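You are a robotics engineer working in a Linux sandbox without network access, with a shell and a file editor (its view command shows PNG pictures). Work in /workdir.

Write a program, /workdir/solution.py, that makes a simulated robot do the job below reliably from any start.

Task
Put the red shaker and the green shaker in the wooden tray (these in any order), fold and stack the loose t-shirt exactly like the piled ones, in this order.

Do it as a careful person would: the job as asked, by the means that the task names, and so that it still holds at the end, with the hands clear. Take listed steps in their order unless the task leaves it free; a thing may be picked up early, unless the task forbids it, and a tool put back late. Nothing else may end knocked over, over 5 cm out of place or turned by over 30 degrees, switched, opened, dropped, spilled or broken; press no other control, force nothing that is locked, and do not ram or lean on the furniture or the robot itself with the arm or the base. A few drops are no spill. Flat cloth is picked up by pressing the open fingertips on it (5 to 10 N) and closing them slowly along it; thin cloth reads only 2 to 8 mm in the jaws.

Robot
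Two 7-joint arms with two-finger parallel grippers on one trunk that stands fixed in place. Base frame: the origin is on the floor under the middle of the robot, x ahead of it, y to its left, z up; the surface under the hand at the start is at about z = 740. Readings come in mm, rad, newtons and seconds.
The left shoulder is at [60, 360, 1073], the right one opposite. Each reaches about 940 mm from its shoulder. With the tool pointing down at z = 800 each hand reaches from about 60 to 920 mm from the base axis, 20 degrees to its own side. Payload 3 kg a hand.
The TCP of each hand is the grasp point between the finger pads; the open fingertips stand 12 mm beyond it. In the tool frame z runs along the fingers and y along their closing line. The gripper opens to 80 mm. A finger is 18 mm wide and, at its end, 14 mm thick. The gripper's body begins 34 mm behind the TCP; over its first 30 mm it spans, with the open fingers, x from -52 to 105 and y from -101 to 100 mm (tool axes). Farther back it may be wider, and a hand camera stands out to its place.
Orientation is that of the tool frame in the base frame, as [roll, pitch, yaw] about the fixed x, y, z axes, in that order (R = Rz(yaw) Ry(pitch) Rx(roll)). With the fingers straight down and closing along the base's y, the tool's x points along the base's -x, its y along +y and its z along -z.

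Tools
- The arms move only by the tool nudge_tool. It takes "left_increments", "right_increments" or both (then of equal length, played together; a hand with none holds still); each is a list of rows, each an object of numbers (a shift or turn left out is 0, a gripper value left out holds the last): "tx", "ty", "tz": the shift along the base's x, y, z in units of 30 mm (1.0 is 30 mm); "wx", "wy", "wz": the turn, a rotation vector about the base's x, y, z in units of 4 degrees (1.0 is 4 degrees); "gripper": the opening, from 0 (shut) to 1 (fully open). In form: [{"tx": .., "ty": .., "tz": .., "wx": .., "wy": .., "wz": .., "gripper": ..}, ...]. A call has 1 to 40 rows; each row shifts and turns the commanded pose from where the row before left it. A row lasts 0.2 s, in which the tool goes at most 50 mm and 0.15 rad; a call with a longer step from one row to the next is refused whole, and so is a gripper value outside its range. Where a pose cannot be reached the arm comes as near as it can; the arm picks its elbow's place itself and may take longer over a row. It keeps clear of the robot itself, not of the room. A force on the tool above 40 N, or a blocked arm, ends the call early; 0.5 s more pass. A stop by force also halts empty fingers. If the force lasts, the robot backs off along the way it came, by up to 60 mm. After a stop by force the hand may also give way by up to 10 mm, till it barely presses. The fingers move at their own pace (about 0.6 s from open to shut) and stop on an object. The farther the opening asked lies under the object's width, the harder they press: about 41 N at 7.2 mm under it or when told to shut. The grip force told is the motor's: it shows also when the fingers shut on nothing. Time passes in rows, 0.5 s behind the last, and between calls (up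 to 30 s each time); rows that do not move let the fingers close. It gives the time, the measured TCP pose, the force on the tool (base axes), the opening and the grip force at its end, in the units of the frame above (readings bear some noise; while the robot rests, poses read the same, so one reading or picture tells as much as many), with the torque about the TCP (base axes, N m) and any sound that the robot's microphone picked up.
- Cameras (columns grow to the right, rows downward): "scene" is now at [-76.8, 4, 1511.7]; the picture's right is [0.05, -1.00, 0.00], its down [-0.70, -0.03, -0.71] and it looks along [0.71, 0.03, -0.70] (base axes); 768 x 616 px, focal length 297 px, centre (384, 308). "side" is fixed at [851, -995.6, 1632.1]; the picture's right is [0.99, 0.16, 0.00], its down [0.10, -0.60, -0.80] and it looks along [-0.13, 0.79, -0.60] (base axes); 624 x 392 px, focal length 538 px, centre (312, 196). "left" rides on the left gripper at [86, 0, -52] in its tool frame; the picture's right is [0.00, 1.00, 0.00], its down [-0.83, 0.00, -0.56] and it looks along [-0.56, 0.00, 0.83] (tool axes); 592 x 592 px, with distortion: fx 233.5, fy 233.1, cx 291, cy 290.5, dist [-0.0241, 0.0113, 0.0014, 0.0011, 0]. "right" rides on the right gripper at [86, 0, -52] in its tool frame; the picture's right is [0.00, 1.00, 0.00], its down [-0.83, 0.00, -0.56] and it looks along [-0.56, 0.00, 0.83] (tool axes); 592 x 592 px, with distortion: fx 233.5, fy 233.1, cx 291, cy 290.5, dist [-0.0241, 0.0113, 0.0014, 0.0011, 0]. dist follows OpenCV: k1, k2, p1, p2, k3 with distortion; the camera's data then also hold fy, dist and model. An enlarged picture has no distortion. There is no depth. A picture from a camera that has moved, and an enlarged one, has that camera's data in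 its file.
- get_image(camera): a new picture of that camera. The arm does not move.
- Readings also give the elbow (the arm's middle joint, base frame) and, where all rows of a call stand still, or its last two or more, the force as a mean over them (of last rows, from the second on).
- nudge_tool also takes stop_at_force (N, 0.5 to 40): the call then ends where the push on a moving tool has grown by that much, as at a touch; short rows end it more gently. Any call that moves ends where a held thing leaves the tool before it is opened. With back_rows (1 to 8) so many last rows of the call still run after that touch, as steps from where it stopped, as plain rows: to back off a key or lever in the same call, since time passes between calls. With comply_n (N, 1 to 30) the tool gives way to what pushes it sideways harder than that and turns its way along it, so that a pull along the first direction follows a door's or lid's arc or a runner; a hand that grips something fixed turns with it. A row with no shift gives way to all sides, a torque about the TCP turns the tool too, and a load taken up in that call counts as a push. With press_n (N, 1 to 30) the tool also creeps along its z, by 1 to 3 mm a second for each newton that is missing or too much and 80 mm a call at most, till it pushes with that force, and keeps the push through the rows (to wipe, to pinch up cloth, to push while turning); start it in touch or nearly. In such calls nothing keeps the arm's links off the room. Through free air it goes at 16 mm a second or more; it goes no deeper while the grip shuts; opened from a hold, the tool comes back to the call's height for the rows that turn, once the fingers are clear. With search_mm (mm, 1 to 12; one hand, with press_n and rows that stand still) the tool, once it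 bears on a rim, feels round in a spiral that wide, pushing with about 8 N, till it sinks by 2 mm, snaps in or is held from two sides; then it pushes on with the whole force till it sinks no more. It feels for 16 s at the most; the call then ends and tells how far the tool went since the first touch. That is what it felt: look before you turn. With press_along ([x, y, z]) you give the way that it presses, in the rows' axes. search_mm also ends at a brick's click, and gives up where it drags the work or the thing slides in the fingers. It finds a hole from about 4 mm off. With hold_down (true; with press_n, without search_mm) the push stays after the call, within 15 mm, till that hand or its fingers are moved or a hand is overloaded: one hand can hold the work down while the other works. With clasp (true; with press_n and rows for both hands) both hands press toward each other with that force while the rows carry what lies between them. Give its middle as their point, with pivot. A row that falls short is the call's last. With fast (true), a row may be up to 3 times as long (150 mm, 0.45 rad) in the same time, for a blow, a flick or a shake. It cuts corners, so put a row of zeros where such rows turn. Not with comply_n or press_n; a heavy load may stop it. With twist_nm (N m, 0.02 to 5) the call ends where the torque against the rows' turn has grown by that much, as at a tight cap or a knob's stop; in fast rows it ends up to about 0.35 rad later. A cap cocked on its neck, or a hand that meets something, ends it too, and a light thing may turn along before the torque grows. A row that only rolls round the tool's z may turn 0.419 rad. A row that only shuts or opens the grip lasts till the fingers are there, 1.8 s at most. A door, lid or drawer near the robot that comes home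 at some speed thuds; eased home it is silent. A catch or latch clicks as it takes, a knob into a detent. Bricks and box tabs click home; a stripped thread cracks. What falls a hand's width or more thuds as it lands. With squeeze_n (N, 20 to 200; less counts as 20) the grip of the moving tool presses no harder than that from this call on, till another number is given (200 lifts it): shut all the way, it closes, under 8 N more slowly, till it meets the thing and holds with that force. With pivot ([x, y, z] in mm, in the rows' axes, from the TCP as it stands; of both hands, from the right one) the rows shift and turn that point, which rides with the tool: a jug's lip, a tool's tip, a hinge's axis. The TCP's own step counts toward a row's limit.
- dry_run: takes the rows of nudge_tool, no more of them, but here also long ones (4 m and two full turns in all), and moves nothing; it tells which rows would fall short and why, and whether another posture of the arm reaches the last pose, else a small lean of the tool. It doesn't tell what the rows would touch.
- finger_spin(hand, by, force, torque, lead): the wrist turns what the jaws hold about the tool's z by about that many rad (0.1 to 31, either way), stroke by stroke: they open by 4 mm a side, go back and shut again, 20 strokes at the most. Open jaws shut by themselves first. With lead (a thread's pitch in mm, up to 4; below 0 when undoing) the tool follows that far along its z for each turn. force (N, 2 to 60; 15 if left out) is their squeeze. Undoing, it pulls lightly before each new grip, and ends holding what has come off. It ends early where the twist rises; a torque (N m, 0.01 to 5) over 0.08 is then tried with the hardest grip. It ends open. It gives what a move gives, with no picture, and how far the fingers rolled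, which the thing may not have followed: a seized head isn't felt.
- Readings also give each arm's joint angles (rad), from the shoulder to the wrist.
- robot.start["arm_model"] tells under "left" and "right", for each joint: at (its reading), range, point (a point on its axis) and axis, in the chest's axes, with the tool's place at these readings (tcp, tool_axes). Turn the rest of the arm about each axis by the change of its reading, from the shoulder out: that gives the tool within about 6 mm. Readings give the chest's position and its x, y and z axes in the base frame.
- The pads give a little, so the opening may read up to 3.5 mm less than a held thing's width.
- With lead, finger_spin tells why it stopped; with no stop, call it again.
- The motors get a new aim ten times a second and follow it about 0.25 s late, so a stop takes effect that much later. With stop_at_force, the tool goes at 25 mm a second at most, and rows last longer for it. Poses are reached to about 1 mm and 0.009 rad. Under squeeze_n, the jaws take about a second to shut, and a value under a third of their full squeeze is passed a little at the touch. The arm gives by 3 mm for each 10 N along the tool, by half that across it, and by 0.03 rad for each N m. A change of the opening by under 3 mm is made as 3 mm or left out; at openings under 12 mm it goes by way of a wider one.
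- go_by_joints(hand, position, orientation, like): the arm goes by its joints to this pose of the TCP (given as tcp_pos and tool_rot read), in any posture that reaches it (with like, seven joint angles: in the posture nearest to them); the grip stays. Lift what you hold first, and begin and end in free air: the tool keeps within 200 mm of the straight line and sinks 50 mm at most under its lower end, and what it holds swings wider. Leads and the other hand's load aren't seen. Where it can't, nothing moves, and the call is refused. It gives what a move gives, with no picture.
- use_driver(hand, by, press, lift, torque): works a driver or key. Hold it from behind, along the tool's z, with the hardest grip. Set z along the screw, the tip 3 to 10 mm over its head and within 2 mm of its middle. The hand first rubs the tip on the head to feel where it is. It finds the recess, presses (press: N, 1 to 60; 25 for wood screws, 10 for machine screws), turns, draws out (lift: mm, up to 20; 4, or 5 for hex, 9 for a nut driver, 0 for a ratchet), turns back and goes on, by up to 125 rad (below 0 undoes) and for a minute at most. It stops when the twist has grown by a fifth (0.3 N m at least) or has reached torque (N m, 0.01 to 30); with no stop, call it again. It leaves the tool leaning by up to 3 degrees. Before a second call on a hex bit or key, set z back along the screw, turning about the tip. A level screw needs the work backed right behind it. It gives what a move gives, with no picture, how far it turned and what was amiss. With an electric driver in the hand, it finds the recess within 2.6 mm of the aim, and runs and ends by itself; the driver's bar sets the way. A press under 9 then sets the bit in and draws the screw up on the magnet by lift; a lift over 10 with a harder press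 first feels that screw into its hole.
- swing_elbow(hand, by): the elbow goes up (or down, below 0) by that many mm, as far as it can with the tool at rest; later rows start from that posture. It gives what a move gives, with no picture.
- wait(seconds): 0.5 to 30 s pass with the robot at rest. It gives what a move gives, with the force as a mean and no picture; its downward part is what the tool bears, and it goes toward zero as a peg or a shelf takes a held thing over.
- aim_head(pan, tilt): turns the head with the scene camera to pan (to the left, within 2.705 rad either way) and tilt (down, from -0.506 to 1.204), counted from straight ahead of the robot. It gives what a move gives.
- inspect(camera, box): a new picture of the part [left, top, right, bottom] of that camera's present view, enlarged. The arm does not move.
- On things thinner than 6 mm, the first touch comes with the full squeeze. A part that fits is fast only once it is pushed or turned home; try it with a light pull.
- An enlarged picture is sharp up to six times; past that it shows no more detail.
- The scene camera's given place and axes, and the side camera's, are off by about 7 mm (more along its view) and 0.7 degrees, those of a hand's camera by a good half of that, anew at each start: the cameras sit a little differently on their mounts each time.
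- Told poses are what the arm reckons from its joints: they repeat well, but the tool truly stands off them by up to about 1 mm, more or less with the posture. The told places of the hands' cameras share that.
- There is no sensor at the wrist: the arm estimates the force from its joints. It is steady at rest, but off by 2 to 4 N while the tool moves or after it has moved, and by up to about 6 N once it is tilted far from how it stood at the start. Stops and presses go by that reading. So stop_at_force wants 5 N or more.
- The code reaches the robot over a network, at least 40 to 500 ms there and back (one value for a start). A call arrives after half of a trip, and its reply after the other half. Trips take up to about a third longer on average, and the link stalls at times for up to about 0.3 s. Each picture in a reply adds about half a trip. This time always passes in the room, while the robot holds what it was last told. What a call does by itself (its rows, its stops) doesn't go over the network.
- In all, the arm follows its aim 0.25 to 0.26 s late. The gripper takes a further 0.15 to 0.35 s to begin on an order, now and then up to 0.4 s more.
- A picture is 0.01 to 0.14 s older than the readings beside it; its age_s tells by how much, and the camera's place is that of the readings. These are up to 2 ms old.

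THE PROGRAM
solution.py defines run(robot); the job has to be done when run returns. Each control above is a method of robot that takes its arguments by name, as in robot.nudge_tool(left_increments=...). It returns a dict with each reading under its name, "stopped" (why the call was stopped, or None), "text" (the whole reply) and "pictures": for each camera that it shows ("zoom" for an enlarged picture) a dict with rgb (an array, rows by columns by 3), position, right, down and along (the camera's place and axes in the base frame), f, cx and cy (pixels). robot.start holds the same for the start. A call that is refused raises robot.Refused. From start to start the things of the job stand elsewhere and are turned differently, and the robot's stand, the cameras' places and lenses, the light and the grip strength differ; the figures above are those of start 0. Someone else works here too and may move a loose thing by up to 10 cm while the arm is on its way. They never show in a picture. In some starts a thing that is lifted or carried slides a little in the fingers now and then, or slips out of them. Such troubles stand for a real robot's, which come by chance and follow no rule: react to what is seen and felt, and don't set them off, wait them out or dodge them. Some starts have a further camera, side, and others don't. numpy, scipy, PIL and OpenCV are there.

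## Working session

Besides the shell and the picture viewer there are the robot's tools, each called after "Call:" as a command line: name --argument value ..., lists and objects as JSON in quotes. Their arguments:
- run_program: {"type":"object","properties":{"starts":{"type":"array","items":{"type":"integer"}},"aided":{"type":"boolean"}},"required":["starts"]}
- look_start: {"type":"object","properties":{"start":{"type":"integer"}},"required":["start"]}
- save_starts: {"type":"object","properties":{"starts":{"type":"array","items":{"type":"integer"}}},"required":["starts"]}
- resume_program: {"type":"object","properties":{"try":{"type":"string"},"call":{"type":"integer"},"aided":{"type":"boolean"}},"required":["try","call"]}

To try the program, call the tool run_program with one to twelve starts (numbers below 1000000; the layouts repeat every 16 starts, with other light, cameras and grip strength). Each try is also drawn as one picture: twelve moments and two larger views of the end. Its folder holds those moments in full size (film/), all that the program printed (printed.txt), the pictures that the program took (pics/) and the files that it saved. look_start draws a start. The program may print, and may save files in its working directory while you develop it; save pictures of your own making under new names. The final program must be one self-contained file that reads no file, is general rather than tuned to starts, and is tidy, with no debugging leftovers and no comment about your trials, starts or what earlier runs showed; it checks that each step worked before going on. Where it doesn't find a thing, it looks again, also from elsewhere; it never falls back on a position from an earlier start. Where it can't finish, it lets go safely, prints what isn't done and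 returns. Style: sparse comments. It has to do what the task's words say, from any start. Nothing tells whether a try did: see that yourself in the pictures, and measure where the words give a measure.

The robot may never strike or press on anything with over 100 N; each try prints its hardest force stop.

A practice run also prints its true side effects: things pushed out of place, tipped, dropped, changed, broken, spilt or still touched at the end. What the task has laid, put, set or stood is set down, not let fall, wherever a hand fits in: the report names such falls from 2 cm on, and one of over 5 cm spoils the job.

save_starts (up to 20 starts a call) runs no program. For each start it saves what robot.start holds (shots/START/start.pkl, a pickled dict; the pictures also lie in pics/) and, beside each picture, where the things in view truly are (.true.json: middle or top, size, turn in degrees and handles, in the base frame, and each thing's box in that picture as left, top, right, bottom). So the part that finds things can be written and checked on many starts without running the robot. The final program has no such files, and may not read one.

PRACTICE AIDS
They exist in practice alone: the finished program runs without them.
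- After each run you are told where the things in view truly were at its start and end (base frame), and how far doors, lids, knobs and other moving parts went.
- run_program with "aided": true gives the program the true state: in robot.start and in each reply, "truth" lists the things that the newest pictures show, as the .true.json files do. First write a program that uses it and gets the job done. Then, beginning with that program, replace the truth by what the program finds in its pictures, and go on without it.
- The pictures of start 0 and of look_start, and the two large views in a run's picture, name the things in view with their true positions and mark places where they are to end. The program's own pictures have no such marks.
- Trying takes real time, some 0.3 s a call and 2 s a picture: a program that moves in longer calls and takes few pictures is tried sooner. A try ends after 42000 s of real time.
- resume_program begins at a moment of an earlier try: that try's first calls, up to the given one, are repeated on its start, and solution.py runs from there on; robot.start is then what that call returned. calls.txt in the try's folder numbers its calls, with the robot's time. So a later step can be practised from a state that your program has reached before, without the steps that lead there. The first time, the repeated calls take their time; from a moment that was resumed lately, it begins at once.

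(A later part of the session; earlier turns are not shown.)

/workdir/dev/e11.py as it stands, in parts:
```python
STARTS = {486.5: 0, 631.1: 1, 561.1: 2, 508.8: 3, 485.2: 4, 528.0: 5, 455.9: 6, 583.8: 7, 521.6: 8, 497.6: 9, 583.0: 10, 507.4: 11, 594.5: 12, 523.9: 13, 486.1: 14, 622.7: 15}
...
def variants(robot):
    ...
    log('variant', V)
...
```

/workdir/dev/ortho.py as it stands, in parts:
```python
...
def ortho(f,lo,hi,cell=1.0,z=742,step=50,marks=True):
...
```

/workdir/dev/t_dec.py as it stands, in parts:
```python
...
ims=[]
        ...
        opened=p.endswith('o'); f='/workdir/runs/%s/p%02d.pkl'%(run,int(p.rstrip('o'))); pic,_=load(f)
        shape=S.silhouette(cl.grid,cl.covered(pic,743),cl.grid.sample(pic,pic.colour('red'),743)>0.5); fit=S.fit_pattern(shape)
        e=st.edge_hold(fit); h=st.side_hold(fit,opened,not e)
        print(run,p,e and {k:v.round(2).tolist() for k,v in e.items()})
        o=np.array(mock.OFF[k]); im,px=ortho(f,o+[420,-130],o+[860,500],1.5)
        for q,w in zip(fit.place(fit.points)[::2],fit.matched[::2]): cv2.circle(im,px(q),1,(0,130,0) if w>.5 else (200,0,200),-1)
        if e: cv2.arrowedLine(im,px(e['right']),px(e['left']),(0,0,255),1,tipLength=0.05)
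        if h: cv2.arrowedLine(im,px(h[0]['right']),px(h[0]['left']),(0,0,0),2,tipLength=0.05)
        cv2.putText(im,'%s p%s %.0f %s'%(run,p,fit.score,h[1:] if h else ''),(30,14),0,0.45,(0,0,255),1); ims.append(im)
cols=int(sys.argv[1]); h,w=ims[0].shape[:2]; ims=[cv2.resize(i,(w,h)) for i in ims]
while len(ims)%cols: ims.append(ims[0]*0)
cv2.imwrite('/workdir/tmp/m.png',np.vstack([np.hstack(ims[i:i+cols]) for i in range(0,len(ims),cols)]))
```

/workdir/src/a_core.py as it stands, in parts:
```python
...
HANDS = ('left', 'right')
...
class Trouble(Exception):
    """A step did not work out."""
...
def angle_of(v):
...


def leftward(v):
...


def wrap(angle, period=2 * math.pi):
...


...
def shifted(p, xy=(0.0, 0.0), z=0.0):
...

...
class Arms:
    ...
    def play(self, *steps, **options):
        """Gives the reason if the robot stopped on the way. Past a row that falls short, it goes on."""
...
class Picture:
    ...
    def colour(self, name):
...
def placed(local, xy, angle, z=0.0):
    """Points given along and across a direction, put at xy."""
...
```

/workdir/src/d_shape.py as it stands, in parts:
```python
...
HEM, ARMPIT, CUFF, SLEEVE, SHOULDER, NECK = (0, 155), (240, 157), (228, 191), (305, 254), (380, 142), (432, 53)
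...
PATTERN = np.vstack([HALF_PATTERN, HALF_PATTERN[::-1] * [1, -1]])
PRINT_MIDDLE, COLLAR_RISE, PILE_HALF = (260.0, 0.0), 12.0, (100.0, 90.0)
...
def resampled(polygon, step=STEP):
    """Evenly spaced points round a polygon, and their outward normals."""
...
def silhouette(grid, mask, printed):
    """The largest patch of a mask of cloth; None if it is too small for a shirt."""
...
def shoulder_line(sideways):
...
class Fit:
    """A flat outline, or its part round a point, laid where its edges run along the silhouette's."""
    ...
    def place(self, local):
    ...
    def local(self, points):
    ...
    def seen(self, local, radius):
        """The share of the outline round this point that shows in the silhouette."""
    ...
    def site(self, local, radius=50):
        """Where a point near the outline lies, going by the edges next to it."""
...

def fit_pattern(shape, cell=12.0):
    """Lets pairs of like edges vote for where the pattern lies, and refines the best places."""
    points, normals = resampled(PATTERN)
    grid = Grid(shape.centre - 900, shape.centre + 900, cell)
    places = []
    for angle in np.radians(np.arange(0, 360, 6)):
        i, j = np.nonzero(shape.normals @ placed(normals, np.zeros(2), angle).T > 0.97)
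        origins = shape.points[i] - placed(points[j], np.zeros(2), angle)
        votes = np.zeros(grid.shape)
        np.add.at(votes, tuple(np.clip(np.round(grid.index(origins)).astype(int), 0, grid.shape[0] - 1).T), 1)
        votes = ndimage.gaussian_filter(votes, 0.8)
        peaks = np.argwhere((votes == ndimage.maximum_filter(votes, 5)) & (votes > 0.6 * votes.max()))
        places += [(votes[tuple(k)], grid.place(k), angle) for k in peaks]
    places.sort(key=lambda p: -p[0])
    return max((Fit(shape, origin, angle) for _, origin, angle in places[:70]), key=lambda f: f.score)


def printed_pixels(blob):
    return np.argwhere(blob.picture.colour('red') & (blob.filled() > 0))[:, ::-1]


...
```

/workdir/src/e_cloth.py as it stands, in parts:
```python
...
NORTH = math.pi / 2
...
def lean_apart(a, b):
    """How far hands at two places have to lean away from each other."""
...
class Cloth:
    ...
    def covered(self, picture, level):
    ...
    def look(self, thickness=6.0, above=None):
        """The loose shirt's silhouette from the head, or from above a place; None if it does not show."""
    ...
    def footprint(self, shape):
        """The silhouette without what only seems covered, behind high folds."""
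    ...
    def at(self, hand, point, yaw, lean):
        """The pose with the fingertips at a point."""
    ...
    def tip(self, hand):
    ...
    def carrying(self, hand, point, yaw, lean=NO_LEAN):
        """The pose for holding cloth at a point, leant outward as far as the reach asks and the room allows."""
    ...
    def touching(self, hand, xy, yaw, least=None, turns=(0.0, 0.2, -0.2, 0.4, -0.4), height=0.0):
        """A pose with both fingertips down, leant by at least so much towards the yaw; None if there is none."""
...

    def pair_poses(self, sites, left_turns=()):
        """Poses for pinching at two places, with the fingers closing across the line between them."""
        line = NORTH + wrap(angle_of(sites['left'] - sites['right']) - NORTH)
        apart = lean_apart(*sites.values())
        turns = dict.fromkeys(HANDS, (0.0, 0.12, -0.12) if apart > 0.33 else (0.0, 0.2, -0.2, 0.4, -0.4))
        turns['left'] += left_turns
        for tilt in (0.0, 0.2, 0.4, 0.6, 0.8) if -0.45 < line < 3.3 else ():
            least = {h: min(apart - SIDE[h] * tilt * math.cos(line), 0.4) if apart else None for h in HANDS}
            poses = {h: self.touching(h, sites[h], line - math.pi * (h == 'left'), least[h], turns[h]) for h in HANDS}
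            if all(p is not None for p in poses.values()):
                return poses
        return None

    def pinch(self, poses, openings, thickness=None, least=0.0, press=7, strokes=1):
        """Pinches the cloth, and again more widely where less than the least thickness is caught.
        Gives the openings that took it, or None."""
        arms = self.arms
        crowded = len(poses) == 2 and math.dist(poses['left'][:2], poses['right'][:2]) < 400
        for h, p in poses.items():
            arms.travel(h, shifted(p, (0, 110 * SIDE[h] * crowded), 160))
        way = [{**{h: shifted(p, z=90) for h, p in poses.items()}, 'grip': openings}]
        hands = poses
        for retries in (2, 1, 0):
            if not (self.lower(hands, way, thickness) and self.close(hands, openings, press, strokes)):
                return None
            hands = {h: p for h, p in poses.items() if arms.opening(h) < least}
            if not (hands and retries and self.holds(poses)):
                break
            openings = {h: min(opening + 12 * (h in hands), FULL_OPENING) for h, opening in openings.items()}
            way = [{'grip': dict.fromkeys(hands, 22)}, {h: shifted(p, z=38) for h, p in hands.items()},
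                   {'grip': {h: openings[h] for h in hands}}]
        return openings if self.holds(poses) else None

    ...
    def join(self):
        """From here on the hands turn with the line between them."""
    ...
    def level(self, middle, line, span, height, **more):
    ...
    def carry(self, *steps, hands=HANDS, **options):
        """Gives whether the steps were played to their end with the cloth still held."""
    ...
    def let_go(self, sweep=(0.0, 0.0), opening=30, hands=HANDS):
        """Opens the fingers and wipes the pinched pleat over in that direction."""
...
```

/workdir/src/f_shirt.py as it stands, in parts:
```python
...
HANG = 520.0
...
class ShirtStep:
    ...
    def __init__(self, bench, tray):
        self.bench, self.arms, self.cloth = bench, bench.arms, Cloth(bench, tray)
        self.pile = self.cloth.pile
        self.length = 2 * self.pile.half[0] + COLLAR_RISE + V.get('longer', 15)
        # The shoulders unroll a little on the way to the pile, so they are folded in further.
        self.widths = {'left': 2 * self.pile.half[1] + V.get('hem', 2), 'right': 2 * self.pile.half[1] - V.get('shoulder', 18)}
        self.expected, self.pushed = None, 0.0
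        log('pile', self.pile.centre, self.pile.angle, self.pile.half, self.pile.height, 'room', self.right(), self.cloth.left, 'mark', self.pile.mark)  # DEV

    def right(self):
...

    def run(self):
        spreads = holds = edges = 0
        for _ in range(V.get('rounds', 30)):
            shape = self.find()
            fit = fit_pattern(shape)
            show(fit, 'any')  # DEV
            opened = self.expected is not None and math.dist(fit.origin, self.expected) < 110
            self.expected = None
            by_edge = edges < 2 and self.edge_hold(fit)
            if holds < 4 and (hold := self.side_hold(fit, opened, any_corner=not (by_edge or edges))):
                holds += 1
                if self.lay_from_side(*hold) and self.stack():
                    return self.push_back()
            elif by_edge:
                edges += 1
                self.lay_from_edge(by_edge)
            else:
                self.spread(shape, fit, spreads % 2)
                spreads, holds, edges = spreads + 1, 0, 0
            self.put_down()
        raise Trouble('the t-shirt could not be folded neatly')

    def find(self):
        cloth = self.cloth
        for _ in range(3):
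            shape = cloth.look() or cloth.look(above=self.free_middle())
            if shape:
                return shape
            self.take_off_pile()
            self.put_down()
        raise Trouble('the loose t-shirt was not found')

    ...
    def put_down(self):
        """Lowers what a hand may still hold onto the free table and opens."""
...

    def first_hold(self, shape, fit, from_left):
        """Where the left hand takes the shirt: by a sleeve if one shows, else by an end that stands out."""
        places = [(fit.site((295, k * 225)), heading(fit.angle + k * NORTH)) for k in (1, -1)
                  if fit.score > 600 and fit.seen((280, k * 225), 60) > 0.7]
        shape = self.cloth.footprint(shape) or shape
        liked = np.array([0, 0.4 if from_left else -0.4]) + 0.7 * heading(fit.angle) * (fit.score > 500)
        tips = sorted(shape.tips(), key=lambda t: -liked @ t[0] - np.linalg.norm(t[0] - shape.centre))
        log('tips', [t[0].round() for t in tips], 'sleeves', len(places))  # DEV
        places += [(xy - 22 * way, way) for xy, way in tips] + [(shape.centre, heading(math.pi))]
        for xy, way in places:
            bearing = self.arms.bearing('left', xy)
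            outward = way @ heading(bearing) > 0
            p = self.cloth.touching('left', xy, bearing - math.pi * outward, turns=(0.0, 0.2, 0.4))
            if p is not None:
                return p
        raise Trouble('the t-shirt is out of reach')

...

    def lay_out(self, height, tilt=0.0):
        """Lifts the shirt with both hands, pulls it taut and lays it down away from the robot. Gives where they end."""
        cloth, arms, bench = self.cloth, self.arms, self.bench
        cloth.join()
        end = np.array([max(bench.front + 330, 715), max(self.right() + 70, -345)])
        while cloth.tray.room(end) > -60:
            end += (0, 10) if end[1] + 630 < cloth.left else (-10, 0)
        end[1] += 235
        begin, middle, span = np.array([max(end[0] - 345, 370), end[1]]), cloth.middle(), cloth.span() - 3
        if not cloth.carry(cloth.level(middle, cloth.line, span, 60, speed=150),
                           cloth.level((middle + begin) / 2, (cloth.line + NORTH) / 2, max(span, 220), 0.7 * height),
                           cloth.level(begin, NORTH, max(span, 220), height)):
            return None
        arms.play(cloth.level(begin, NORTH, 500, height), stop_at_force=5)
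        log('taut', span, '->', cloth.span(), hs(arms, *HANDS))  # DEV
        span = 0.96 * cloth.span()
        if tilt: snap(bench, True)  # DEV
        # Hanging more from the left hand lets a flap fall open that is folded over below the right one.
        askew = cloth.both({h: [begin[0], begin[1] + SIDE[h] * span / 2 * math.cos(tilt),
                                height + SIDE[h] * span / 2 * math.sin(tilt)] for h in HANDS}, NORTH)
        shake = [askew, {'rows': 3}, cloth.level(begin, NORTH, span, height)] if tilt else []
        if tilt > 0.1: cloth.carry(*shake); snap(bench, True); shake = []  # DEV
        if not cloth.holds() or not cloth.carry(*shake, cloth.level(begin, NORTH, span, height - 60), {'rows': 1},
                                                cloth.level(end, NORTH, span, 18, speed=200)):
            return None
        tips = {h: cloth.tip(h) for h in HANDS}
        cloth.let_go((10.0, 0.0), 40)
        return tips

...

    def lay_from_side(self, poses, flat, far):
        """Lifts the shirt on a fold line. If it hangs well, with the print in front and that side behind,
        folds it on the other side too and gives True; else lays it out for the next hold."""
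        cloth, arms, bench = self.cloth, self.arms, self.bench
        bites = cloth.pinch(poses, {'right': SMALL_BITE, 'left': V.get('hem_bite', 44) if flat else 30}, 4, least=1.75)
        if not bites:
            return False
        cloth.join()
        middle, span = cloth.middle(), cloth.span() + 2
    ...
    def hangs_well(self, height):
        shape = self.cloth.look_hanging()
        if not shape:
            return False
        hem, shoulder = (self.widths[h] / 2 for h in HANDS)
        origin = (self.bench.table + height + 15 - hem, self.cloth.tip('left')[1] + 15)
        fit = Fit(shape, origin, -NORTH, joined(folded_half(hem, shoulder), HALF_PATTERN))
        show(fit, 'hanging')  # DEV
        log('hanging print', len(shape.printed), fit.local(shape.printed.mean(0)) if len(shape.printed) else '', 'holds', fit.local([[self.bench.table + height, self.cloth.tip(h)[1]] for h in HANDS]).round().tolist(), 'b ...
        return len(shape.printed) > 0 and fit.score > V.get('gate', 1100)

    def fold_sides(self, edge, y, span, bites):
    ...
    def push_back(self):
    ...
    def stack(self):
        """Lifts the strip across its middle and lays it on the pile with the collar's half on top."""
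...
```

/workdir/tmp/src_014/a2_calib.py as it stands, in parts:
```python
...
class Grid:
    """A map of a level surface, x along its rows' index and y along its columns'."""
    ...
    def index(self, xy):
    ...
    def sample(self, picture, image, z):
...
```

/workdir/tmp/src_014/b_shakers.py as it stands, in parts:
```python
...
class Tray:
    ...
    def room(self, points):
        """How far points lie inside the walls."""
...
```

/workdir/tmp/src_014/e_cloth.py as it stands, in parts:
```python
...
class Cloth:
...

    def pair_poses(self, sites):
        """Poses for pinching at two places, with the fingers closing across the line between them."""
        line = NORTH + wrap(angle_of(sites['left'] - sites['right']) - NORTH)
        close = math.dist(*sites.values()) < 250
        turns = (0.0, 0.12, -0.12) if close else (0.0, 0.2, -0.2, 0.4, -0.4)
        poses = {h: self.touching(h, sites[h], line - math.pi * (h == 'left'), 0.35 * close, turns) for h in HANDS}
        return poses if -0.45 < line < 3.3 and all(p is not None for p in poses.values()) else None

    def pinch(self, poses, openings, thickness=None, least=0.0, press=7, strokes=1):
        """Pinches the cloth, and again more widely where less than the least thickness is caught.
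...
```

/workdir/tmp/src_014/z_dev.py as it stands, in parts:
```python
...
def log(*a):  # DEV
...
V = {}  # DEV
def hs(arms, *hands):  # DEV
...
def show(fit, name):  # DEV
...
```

View /workdir/tmp/m.png

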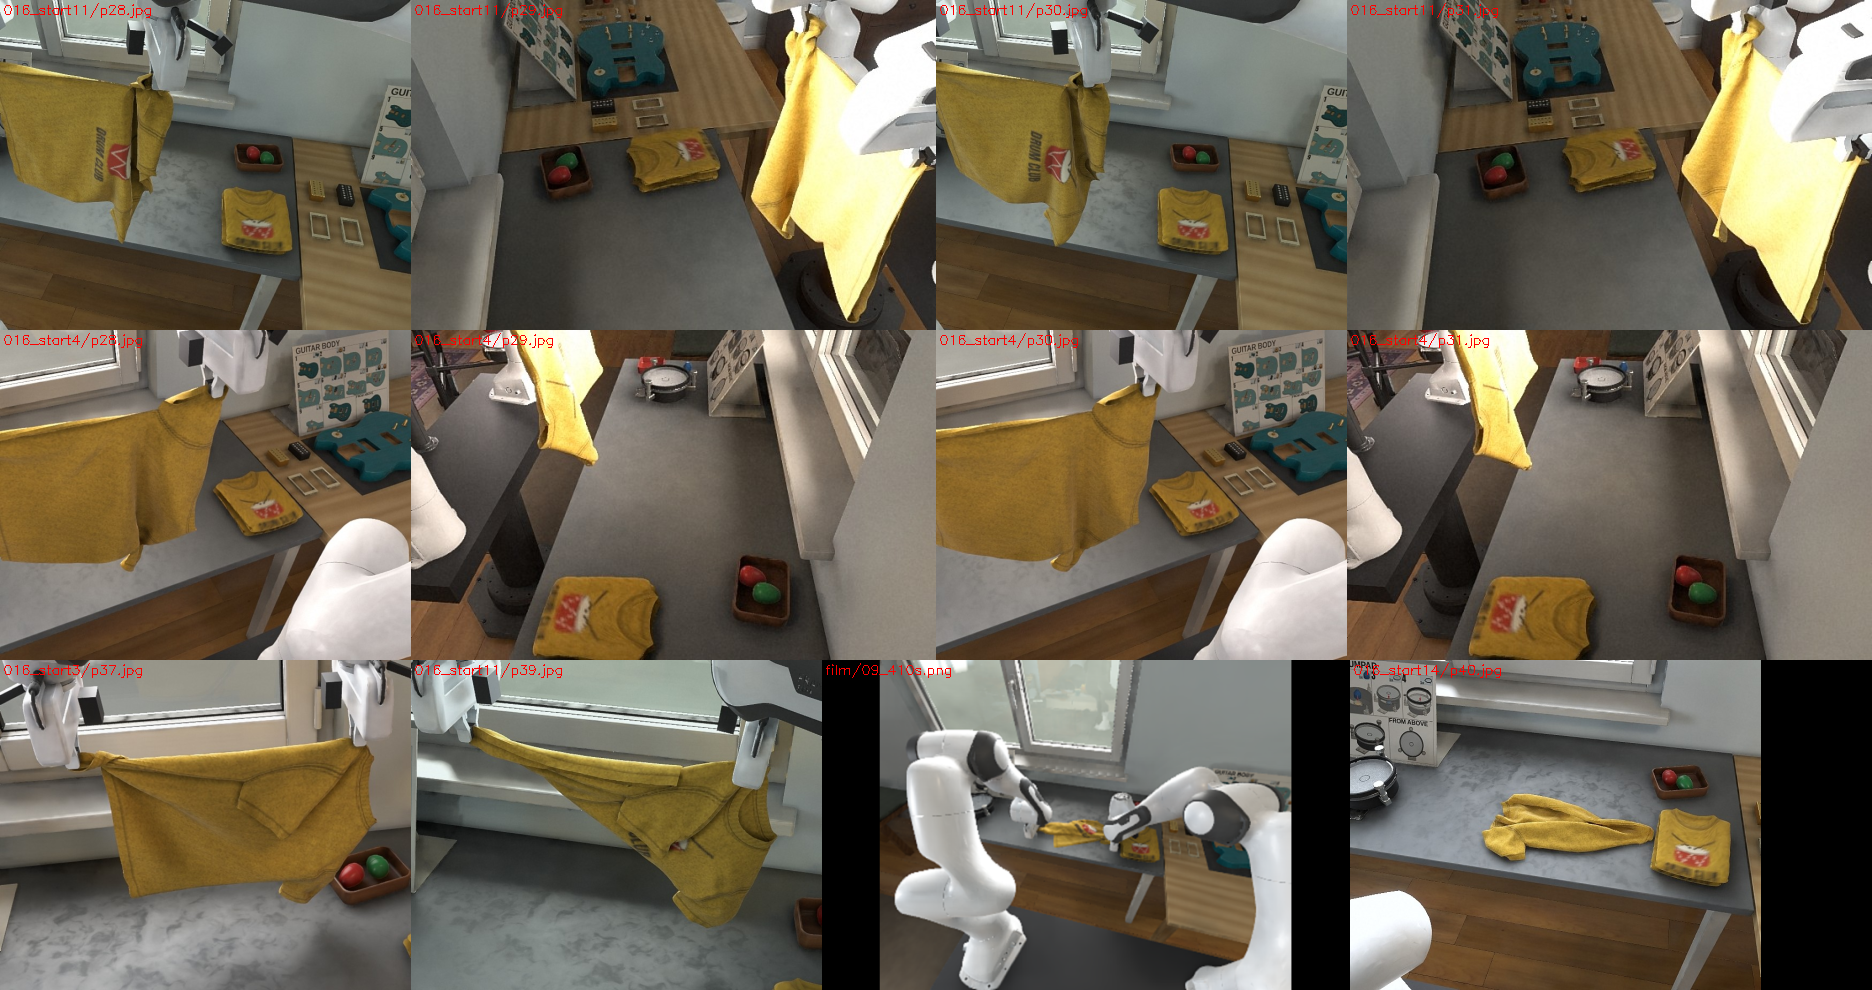

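```bash
cd /workdir; for s in 0 2 4 11 13 15; do grep -B3 -m1 '\] ends' runs/014_start$s/log.txt | grep -o '\] p[0-9]* scene' | tail -1; done; python3 dev/stages.py 4 1.5 016_start4:26,34,37 016_start13:26,35,38 016_start11:26,45 016_start8:26 016_start14:26,39 016_start3:26
```

```text
] p26 scene
] p30 scene
] p28 scene
] p27 scene
] p58 scene
] p28 scene
```

View /workdir/tmp/m.png

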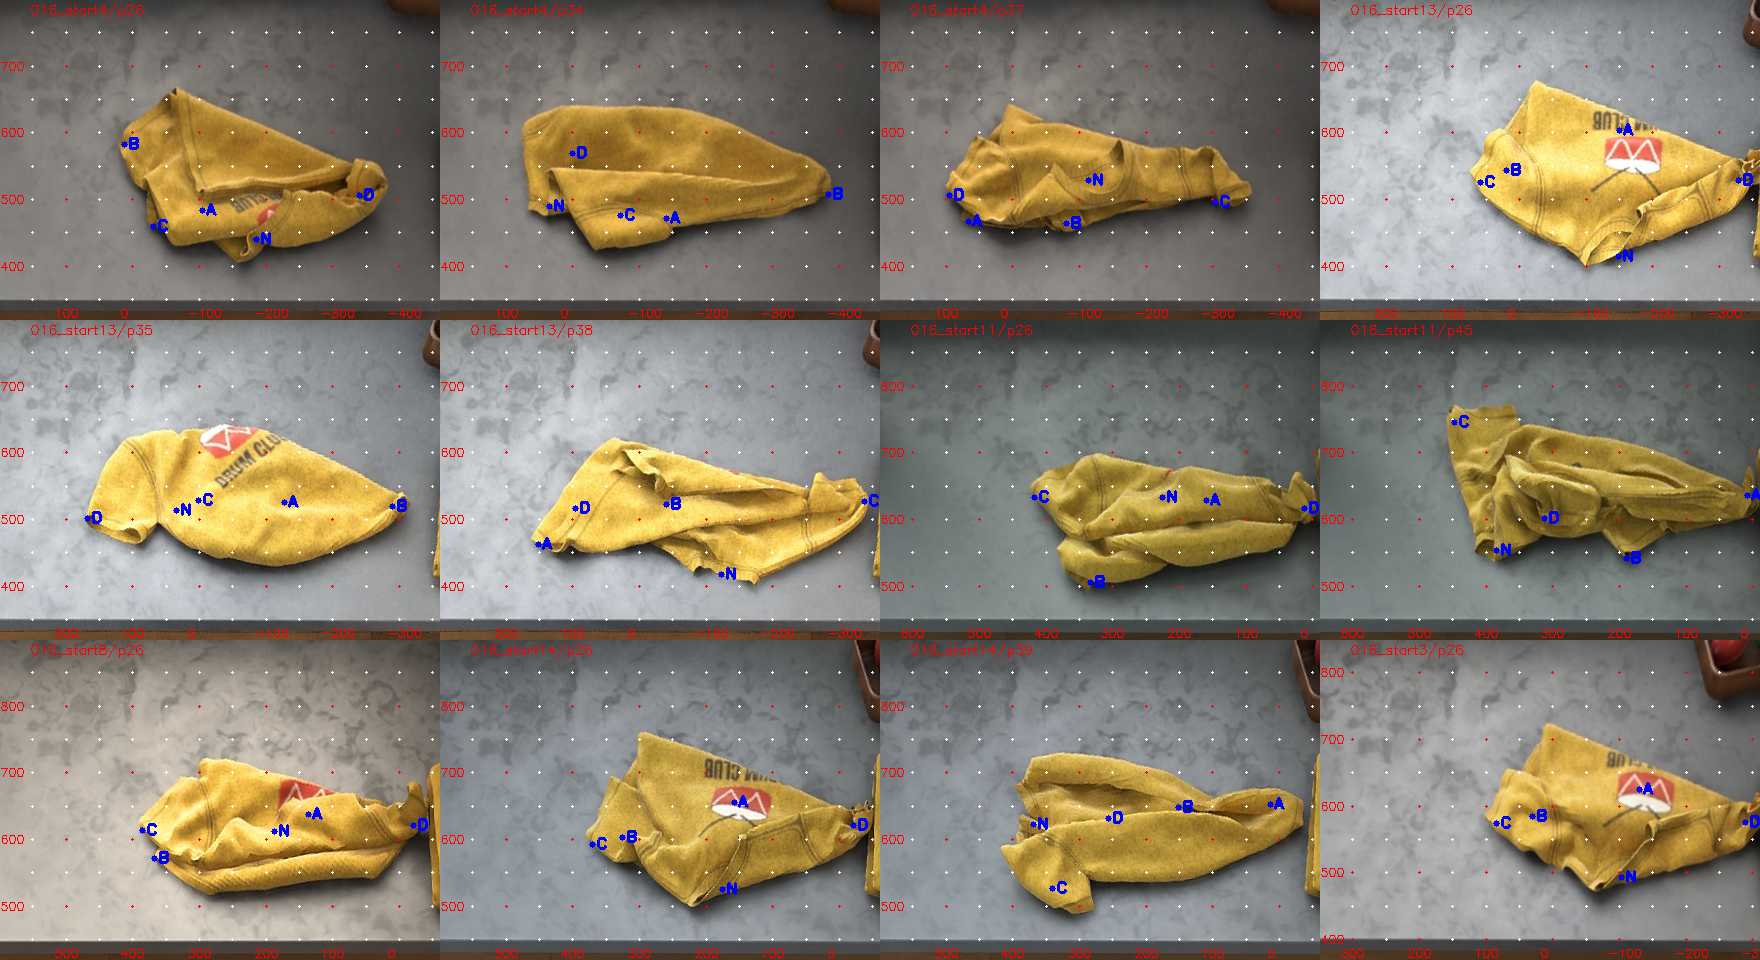

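```bash
cd /workdir; grep -H 'hanging' runs/01[0-4]_start*/log.txt | cut -c6-190 | sed 's/log.txt://' ; for r in 014_start0 014_start15; do ls runs/$r/p*.fit | sed 's/.*\/p//; s/.fit//' | tr '\n' ' '; echo; done; python3 dev/stages.py 5 1.7 014_start0 014_start15
```

```text
010_start0/[286.5|3989] fit hanging score 1098 origin [996.56 -50.68] angle 85 matched 0.73 area 110
010_start0/[286.5|3989] hanging clean False print 556 [-111.47  280.61] holds [[403.6567096335898, -84.7938969612892], [17.47830419630048, -115.48166534043202]] beyond 31.625308
010_start0/[315.4|4377] fit hanging score 751 origin [1003.3  -41.6] angle 86 matched 0.64 area 121
010_start0/[315.4|4377] hanging clean False print 0  holds [[397.1916653640147, -83.42403237262633], [2.4111256016781106, -109.84485970916245]] beyond 46.10267995170643
010_start0/[346.3|4839] fit hanging score 519 origin [1019.97  -39.31] angle 89 matched 0.53 area 128
010_start0/[346.3|4839] hanging clean False print 514 [-113.37  297.87] holds [[392.81198372399786, -88.3754040692536], [-9.374380052805783, -93.21971037154353]] beyond 65.85333
010_start15/[191.1|2148] fit hanging score 578 origin [1017.07 -149.99] angle 90 matched 0.46 area 114
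010_start15/[191.1|2148] hanging clean False print 451 [-109.87  280.87] holds [[398.9868565684337, -90.73763972337629], [13.99591474354964, -93.37860787705239]] beyond 44.43108
010_start15/[235.7|2772] fit hanging score 1252 origin [1005.26 -150.38] angle 89 matched 0.88 area 112
010_start15/[235.7|2772] hanging clean True print 0  holds [[399.8545981371363, -86.05010537717979], [14.527440570473123, -90.13555213468936]] beyond 19.486747645856763
010_start15/[275.0|3169] fit hanging score 902 origin [1004.15 -145.12] angle 89 matched 0.58 area 111
010_start15/[275.0|3169] hanging clean True print 505 [-76.65 274.91] holds [[397.14018653992264, -81.62369567949918], [9.217808716287827, -91.19555569429663]] beyond 30.1772800
010_start3/[166.3|1777] fit hanging score 1062 origin [1011.11 -186.83] angle 88 matched 0.69 area 107
010_start3/[166.3|1777] hanging clean False print 552 [-102.64  267.17] holds [[410.3836512706388, -88.84094981273661], [25.565319222535038, -100.66682482118162]] beyond 29.9351
010_start3/[194.3|2301] fit hanging score 701 origin [ 988.5  -174.27] angle 86 matched 0.53 area 109
010_start3/[194.3|2301] hanging clean True print 0  holds [[403.1510463031869, -84.51016623087474], [14.231560387396788, -108.35227340916715]] beyond 35.80444336087708
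010_start5/[184.5|2042] fit hanging score 776 origin [1006.07   43.82] angle 87 matched 0.57 area 118
010_start5/[184.5|2042] hanging clean False print 462 [-115.57  276.27] holds [[391.61776964178256, -87.53553566480362], [7.0792573935068255, -106.38049780015062]] beyond 44.269
010_start5/[212.8|2518] fit hanging score 789 origin [1001.63   40.56] angle 89 matched 0.59 area 110
010_start5/[212.8|2518] hanging clean True print 0  holds [[393.0642033032649, -90.8936161911331], [4.660674966346293, -95.98544759185398]] beyond 35.69862004780277
010_start5/[344.1|4982] fit hanging score 663 origin [1015.93   48.67] angle 89 matched 0.60 area 121
010_start5/[344.1|4982] hanging clean False print 0  holds [[391.14941446805125, -86.8086346710318], [-7.319588080087798, -96.96249269371002]] beyond 62.11670301440852
010_start6/[174.6|1842] fit hanging score 1151 origin [1000.43   21.41] angle 86 matched 0.74 area 109
010_start6/[174.6|1842] hanging clean False print 578 [-106.98  278.17] holds [[400.4223551630376, -83.09189763118063], [16.450967001710424, -111.21614114924517]] beyond 20.6445
010_start6/[209.1|2466] fit hanging score 1209 origin [998.41  15.69] angle 89 matched 0.87 area 115
010_start6/[209.1|2466] hanging clean True print 0  holds [[401.11410768431506, -90.22113487671041], [16.209211046791346, -98.80076607522221]] beyond 29.481719555078776
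010_start6/[235.3|2826] fit hanging score 1291 origin [1006.27   15.03] angle 89 matched 0.85 area 113
010_start6/[235.3|2826] hanging clean True print 525 [-82.72 276.1 ] holds [[405.1384439828301, -87.19168753714814], [11.012267367940524, -91.17012242310464]] beyond 36.22315558
014_start0/[269.3|3629] fit hanging score 711 origin [993.84 345.67] angle -86 matched 0.51 area 85
014_start0/[269.3|3629] hanging print 0  holds [[2.0, 113.0], [396.0, 82.0]] beyond 33 low edge [  81.67 -115.88 -140.13]
014_start0/[299.2|4180] fit hanging score 1281 origin [978.59 355.26] angle -84 matched 0.85 area 113
014_start0/[299.2|4180] hanging print 562 [265.75 -14.58] holds [[12.0, 112.0], [410.0, 73.0]] beyond 34 low edge [-164.26 -155.14 -143.22]
014_start11/[613.6|9551] fit hanging score 928 origin [1010.6   474.33] angle -88 matched 0.65 area 95
014_start11/[613.6|9551] hanging print 0  holds [[1.0, 92.0], [396.0, 81.0]] beyond 10 low edge [-153.35 -162.71 -155.64]
014_start15/[357.5|5288] fit hanging score 741 origin [990.71 165.42] angle -85 matched 0.63 area 110
014_start15/[357.5|5288] hanging print 206 [ 375.31 -188.53] holds [[-5.0, 120.0], [389.0, 86.0]] beyond 36 low edge [-181.51 -174.65 -163.86]
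014_start15/[391.9|5950] fit hanging score 1174 origin [984.69 187.62] angle -86 matched 0.87 area 117
014_start15/[391.9|5950] hanging print 724 [306.33 -53.68] holds [[15.0, 109.0], [409.0, 80.0]] beyond 41 low edge [-159.84 -157.35 -156.47]
014_start2/[394.9|6158] fit hanging score 814 origin [992.23 415.88] angle -86 matched 0.61 area 104
014_start2/[394.9|6158] hanging print 0  holds [[-4.0, 114.0], [390.0, 89.0]] beyond 34 low edge [-188.81 -176.22 -154.49]
014_start2/[427.4|6707] fit hanging score 1449 origin [1003.16  434.11] angle -88 matched 0.92 area 109
014_start2/[427.4|6707] hanging print 485 [257.17  -1.82] holds [[10.0, 87.0], [405.0, 73.0]] beyond 15 low edge [-158.77 -154.96 -153.18]
014_start4/[392.9|5636] fit hanging score 678 origin [1034.04  156.65] angle -91 matched 0.48 area 60
014_start4/[392.9|5636] hanging print 0  holds [[16.0, 73.0], [411.0, 81.0]] beyond 11 low edge [ 46.62  21.23 -52.83]
014_start4/[492.0|7467] fit hanging score 681 origin [1026.33  141.29] angle -90 matched 0.48 area 52
014_start4/[492.0|7467] hanging print 0  holds [[2.0, 80.0], [397.0, 78.0]] beyond 9 low edge [ 59.26  33.2  -19.18]
24 27 30 31 32 33 34 
26 29 32 35 36 37 38 39 
```

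View /workdir/tmp/m.png

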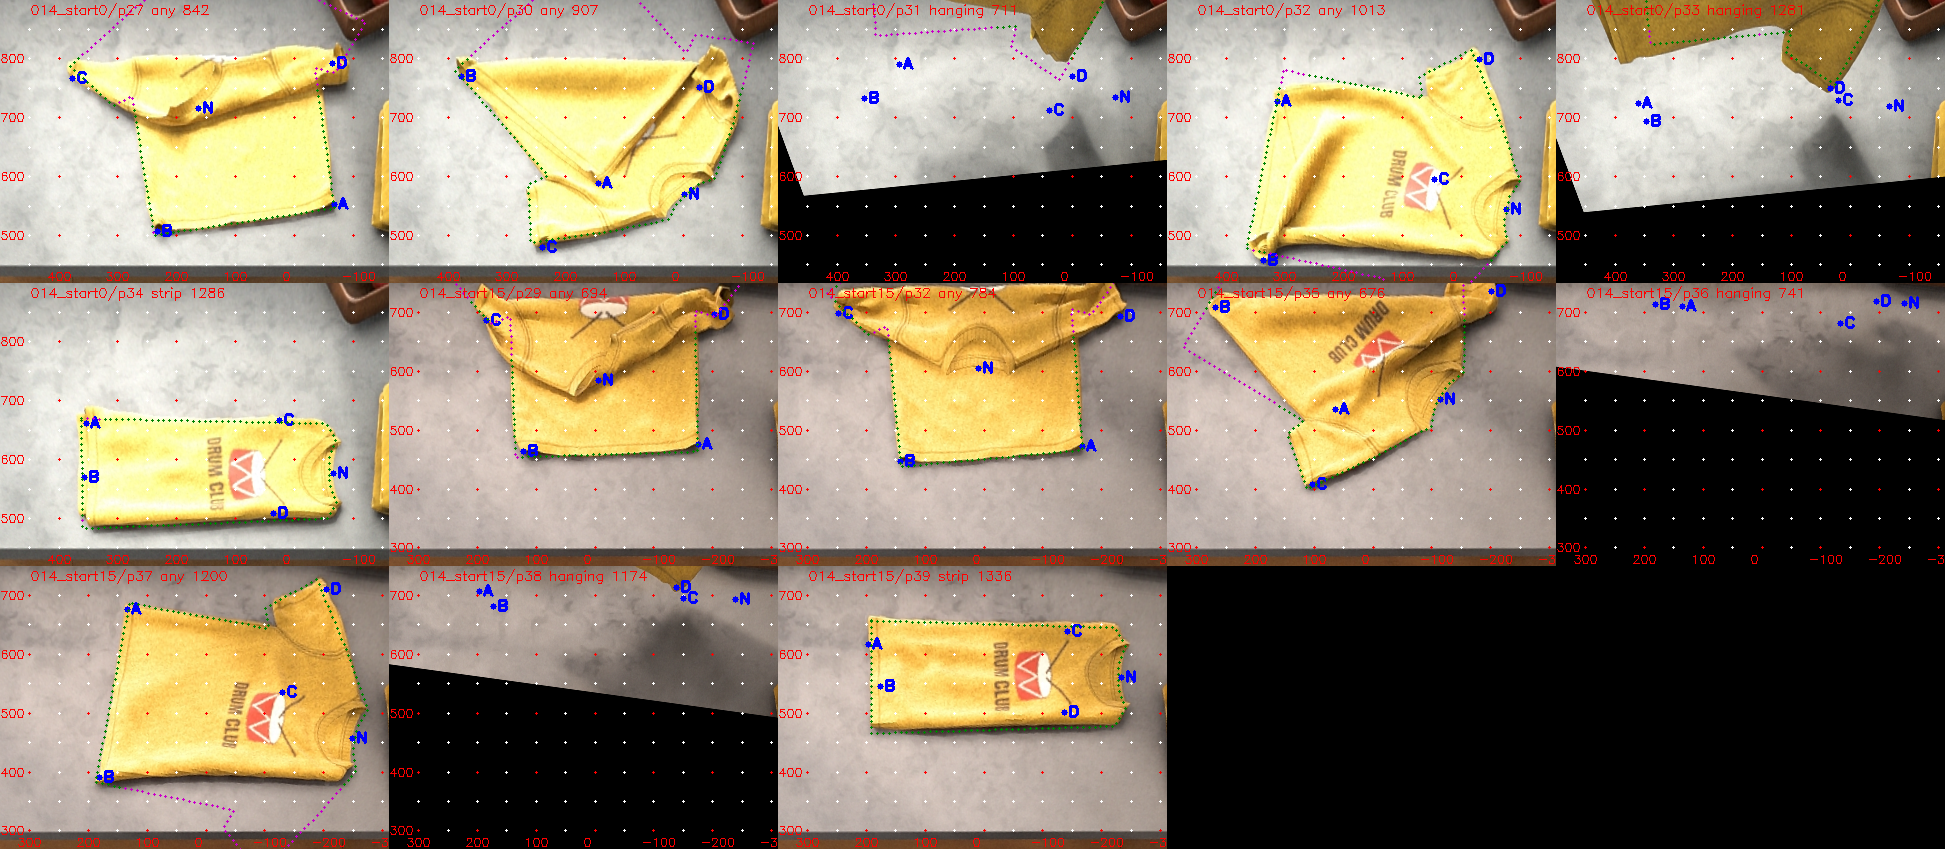

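```bash
cd /workdir; cp -r src tmp/src_016; python3 - <<'E'
s=open('src/d_shape.py').read()
old=s[s.index("def fit_pattern("):s.index("def printed_pixels")]
new='''def fit_pattern(shape, angles=np.radians(np.arange(0, 360, 6)), cell=12.0):
    """Lets pairs of like edges vote for where the pattern lies, and refines the best places."""
    points, normals = resampled(PATTERN)
    grid = Grid(shape.centre - 900, shape.centre + 900, cell)
    places = []
    for angle in angles:
        i, j = np.nonzero(shape.normals @ placed(normals, np.zeros(2), angle).T > 0.97)
        origins = shape.points[i] - placed(points[j], np.zeros(2), angle)
        votes = np.zeros(grid.shape)
        np.add.at(votes, tuple(np.clip(np.round(grid.index(origins)).astype(int), 0, grid.shape[0] - 1).T), 1)
        votes = ndimage.gaussian_filter(votes, 0.8)
        peaks = np.argwhere((votes == ndimage.maximum_filter(votes, 5)) & (votes > 0.6 * votes.max()))
        places += [(votes[tuple(k)], grid.place(k), angle) for k in peaks]
    places.sort(key=lambda p: -p[0])
    return max((Fit(shape, origin, angle) for _, origin, angle in places[:70]), key=lambda f: f.score)


class Side:
    """One side of the shirt (k = 1 or -1): the pattern fitted round its shoulder and round its corner of the hem,
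    each None unless it lies flat, and a tip that may be that corner. Once opened, the shirt may have a pleat
    across the chest that turns the shoulder about the armpit."""

    def __init__(self, fit, k, opened):
        self.k = k
        corner, armpit = np.array(HEM) * [1, k], np.array(ARMPIT) * [1, k]
        hems = [Fit(fit.shape, fit.place((along, 0)), fit.angle, part=corner) for along in ((0, 40, -40) if opened else (0,))]
        hems = [f for f in hems if f.seen((0, k * 105), 45) > 0.75 and f.seen((60, k * 155), 60) > 0.6
                and abs(f.angle - fit.angle) < 0.35]
        self.hem = max(hems, key=lambda f: f.matched.sum(), default=None)
        self.tip = min((xy - 18 * way for xy, way in fit.shape.tips() if math.dist(xy, fit.place(corner)) < 100),
                       key=lambda xy: math.dist(xy, fit.place(corner)), default=None)
        body = self.hem if opened and self.hem else fit
        angles = body.angle - k * np.array((0.0, 0.2, 0.4, 0.6, 0.8) if opened else (0.0,))
        shoulders = [Fit(fit.shape, placed(-armpit, body.place(armpit), a), a, part=(355, k * 150)) for a in angles]
        shoulders = [f for f, a in zip(shoulders, angles) if abs(f.angle - a) < 0.25 and f.seen((385, k * 135), 60) > 0.8
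                     and max(f.seen((410, k * 60), 35), f.seen((295, k * 235), 45)) > 0.7]
        self.shoulder = max(shoulders, key=lambda f: f.matched.sum(), default=None)
        log('side', k, 'hem', bool(self.hem), 'tip', self.tip, 'shoulder', self.shoulder and '%.2f turn %.2f' % (self.shoulder.matched.mean(), k * (body.angle - self.shoulder.angle)))  # DEV

    def corner(self):
        return self.hem.place((20, self.k * 133)) if self.hem else self.tip


'''
s=s.replace(old,new)
open('src/d_shape.py','w').write(s)

s=open('src/f_shirt.py').read()
old=s[s.index("    def run(self):"):s.index("    def find(self):")]
new='''    def run(self):
        holds = edges = 0
        for _ in range(V.get('rounds', 30)):
            shape = self.find()
            fit, sides, uncovered = self.study(shape)
            by_edge = not edges and self.edge_hold(sides)
            if holds < 5 and (hold := self.side_hold(sides, by_corner=uncovered or not (by_edge or edges))):
                holds += 1
                if self.lay_from_side(*hold) and self.stack():
                    return self.push_back()
            elif by_edge:
                edges += 1
                self.lay_from_edge(by_edge)
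            else:
                self.spread(*self.first_hold(shape, sides))
                holds = edges = 0
            self.put_down()
        raise Trouble('the t-shirt could not be folded neatly')

    def study(self, shape):
        """The pattern's fit, what shows of both sides, and whether nothing lies on the chest."""
        fit = None if self.expected is None else fit_pattern(shape, -NORTH + np.radians(np.arange(-30, 25, 6)))
        opened = bool(fit) and shape.area > 85000 and math.dist(fit.origin, self.expected) < 130
        fit, self.expected = fit if opened else fit_pattern(shape), None
        show(fit, 'opened' if opened else 'any')  # DEV
        printed = len(shape.printed) > 250 and math.dist(shape.printed.mean(0), fit.place(PRINT_MIDDLE)) < 30
        return fit, [Side(fit, k, opened) for k in (1, -1) if fit.score > 400], opened or printed

'''
s=s.replace(old,new)
old=s[s.index("    def first_hold("):s.index("    def lay_out(")]
new='''    def first_hold(self, shape, sides):
        """Where the left hand takes the shirt, and whether that is the hem. Best is a corner of the hem,
        as the opposite sleeve then hangs lowest; next a shoulder; else an end that stands out."""
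        places = [(s.corner(), s.hem.angle + math.pi, True) for s in sides if s.hem]
        places += [(s.shoulder.site((335, s.k * 180)), s.shoulder.angle, False) for s in sides if s.shoulder]
        if not places:
            shape = self.cloth.footprint(shape) or shape
        self.liked = leftward(self.liked)
        tips = sorted(shape.tips(), key=lambda t: -self.liked @ t[0] - np.linalg.norm(t[0] - shape.centre))
        log('tips', [t[0].round() for t in tips], 'known', [(p[0].round(), p[2]) for p in places])  # DEV
        places += [(xy - 22 * way, angle_of(way), False) for xy, way in tips] + [(shape.centre, math.pi, False)]
        for xy, way, at_hem in places:
            bearing = self.arms.bearing('left', xy)
            p = self.cloth.touching('left', xy, bearing - math.pi * (math.cos(way - bearing) > 0), turns=(0.0, 0.2, 0.4))
            if p is not None:
                return p, at_hem
        raise Trouble('the t-shirt is out of reach')

    def spread(self, first, at_hem):
        """Hangs the shirt from one hand and trails it across the table, the hem to the left if that is held.
        Then lifts it by both ends and lays it out."""
        cloth, arms = self.cloth, self.arms
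        if not cloth.pinch({'left': first}, {'left': 34 if at_hem else 50}):
            return
        x, y = max(self.bench.front + 150, 500), max(self.right() + 75, -310)
        begin, end = (y + 20, y + HANG + 10) if at_hem else (y + HANG + 10, y)
        if not cloth.carry({'left': shifted(arms.aim['left'], z=50), 'speed': 130},
                           {'left': cloth.carrying('left', [x, begin, HANG], -NORTH)}, {'rows': 2},
                           {'left': cloth.carrying('left', [x, end, 24], -NORTH), 'speed': 200}, hands=['left']):
            return
        cloth.let_go(opening=40, hands=['left'])
        held, free = HANDS if at_hem else HANDS[::-1]
        trail = cloth.look(12)
        tips = sorted(trail.tips() if trail else [], key=lambda t: math.dist(t[0], (x, end)))
        log('ends', [t[0].round() for t in tips])  # DEV
        options = (cloth.pair_poses({held: a - 20 * u, free: b - 14 * v})
                   for a, u in tips[:2] for b, v in tips[:-3:-1] if math.dist(a, b) > 280)
        poses = next(filter(None, options), None)
        if poses and cloth.pinch(poses, {held: 36 if at_hem else 46, free: 40}, 6):
            self.lay_out(370, 310 if at_hem else 330)

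'''
s=s.replace(old,new)
old=s[s.index("    def lay_out("):s.index("    def lay_from_side(")]
new='''    def lay_out(self, height, depth):
        """Lifts the shirt with both hands, pulls it taut and lays it down away from the robot. Gives where they end."""
        cloth, arms, bench = self.cloth, self.arms, self.bench
        cloth.join()
        end = np.array([max(bench.front + depth, 385 + depth), max(self.right() + 70, -345)])
        while cloth.tray.room(end) > -60:
            end += (0, 10) if end[1] + 630 < cloth.left else (-10, 0)
        end[1] += 235
        begin, middle, span = np.array([max(end[0] - 345, 370), end[1]]), cloth.middle(), cloth.span() - 3
        if not cloth.carry(cloth.level(middle, cloth.line, span, 60, speed=150),
                           cloth.level((middle + begin) / 2, (cloth.line + NORTH) / 2, max(span, 220), 0.7 * height),
                           cloth.level(begin, NORTH, max(span, 220), height)):
            return None
        arms.play(cloth.level(begin, NORTH, 500, height), stop_at_force=5)
        log('taut', span, '->', cloth.span(), hs(arms, *HANDS))  # DEV
        span = 0.96 * cloth.span()
        if not cloth.holds() or not cloth.carry(cloth.level(begin, NORTH, span, height - 60), {'rows': 1},
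                                                cloth.level(end, NORTH, span, 18, speed=200)):
            return None
        tips = {h: cloth.tip(h) for h in HANDS}
        cloth.let_go((10.0, 0.0), 40)
        return tips

    def edge_hold(self, sides):
        """Poses at a corner of the hem and at the sleeve on its side. From there the whole shirt falls open."""
        options = (self.cloth.pair_poses({'left': s.corner(), 'right': s.shoulder.site((V.get('sleeve', 303), s.k * 222))})
                   for s in sides if s.shoulder and s.corner() is not None)
        return next(filter(None, options), None)

    def lay_from_edge(self, poses):
        if self.cloth.pinch(poses, {'right': 36, 'left': 30}, 6) and (tips := self.lay_out(480, 340)):
            self.expected = tips['left'] + [-125, 45]

    def side_hold(self, sides, by_corner):
        """Poses on one side's fold line at the shoulder and at the hem; if the hem is not flat there, at its corner."""
        options = []
        for s in sides:
            inner, outer = s.k * self.widths['right'] / 2, s.k * self.widths['left'] / 2
            if s.shoulder and (s.hem or by_corner and s.tip is not None):
                sites = {'right': s.shoulder.site((shoulder_line(inner) - 18, inner)),
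                         'left': s.hem.place((15, outer)) if s.hem else s.tip}
                if poses := self.cloth.pair_poses(sites):
                    options.append((poses, bool(s.hem), s.k == 1))
        return max(options, key=lambda option: option[1:], default=None)

'''
s=s.replace(old,new)
s=s.replace("self.expected, self.pushed = None, 0.0","self.expected, self.pushed, self.liked = None, 0.0, np.array([-0.4, 0.0])")
s=s.replace("""        return len(shape.printed) > 0 and fit.score > V.get('gate', 1100)
""","""        collar = Fit(shape, fit.origin, fit.angle, part=(400, -50))
        held = collar.local((self.bench.table + height, self.cloth.tip('right')[1]))
        log('held at', held, '%.2f' % collar.matched.mean())  # DEV
        return len(shape.printed) > 0 and fit.score > V.get('gate', 1100) and abs(held[1] - shoulder) < V.get('off', 20)
""")
open('src/f_shirt.py','w').write(s)

s=open('src/e_cloth.py').read()
old=s[s.index("    def pair_poses(self"):s.index("    def pinch(self")]
new='''    def pair_poses(self, sites):
        """Poses for pinching at two places, with the fingers closing across the line between them."""
        line = NORTH + wrap(angle_of(sites['left'] - sites['right']) - NORTH)
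        apart = lean_apart(*sites.values())
        turns = (0.0, 0.12, -0.12) if apart > 0.33 else (0.0, 0.2, -0.2, 0.4, -0.4)
        poses = {h: self.touching(h, sites[h], line - math.pi * (h == 'left'), apart or None, turns) for h in HANDS}
        return poses if -0.3 < line < 3.3 and all(p is not None for p in poses.values()) else None

'''
s=s.replace(old,new)
open('src/e_cloth.py','w').write(s)

s=open('dev/t_dec.py').read()
old=s[s.index("        shape=S.silhouette"):s.index("cols=int")]
new='''        shape=S.silhouette(cl.grid,cl.covered(pic,743),cl.grid.sample(pic,pic.colour('red'),743)>0.5)
        if opened:
            y=shape.points[:,1].max(); st.expected=np.array([b.front+170,y-10])
        fit,sides,unc=st.study(shape)
        e=st.edge_hold(sides); h=st.side_hold(sides,unc or not (e or opened))
        o=np.array(mock.OFF[k]); im,px=ortho(f,o+[420,-160],o+[900,500],1.9)
        for q,w in zip(fit.place(fit.points)[::3],fit.matched[::3]): cv2.circle(im,px(q),0,(255,255,255),-1)
        for sd in sides:
            for ft in (sd.hem,sd.shoulder):
                if ft:
                    for q,w in zip(ft.place(ft.points)[::2],ft.matched[::2]): cv2.circle(im,px(q),1,(0,130,0) if w>.5 else (200,0,200),-1)
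        if h: cv2.arrowedLine(im,px(h[0]['right']),px(h[0]['left']),(0,0,0),2,tipLength=0.05)
        elif e: cv2.arrowedLine(im,px(e['right']),px(e['left']),(0,0,255),2,tipLength=0.05)
        else:
            cl.footprint=lambda sh:None; q,hem=st.first_hold(shape,sides); cv2.circle(im,px(q),8,(0,0,255) if hem else (0,0,0),2)
        cv2.putText(im,'%s p%s %.0f %s'%(run[1:3]+'_'+run[9:],p,fit.score,h[1:] if h else ''),(30,14),0,0.45,(0,0,255),1); ims.append(im)
'''
s=s.replace(old,new)
open('dev/t_dec.py','w').write(s)
E
dev/build.sh dev/e11.py; timeout 550 python3 dev/t_dec.py 5 016_start4:32o,43o,48o 016_start13:30o,42o,45o 016_start8:30o,39o 016_start3:38o,41o,44o,30o 016_start11:32o,40o 016_start14:32o,37o 014_start0:32o 014_start15:37o 014_start4:38o 014_start2:39o 2>&1 | tail -5
```

```text
(no output)
```

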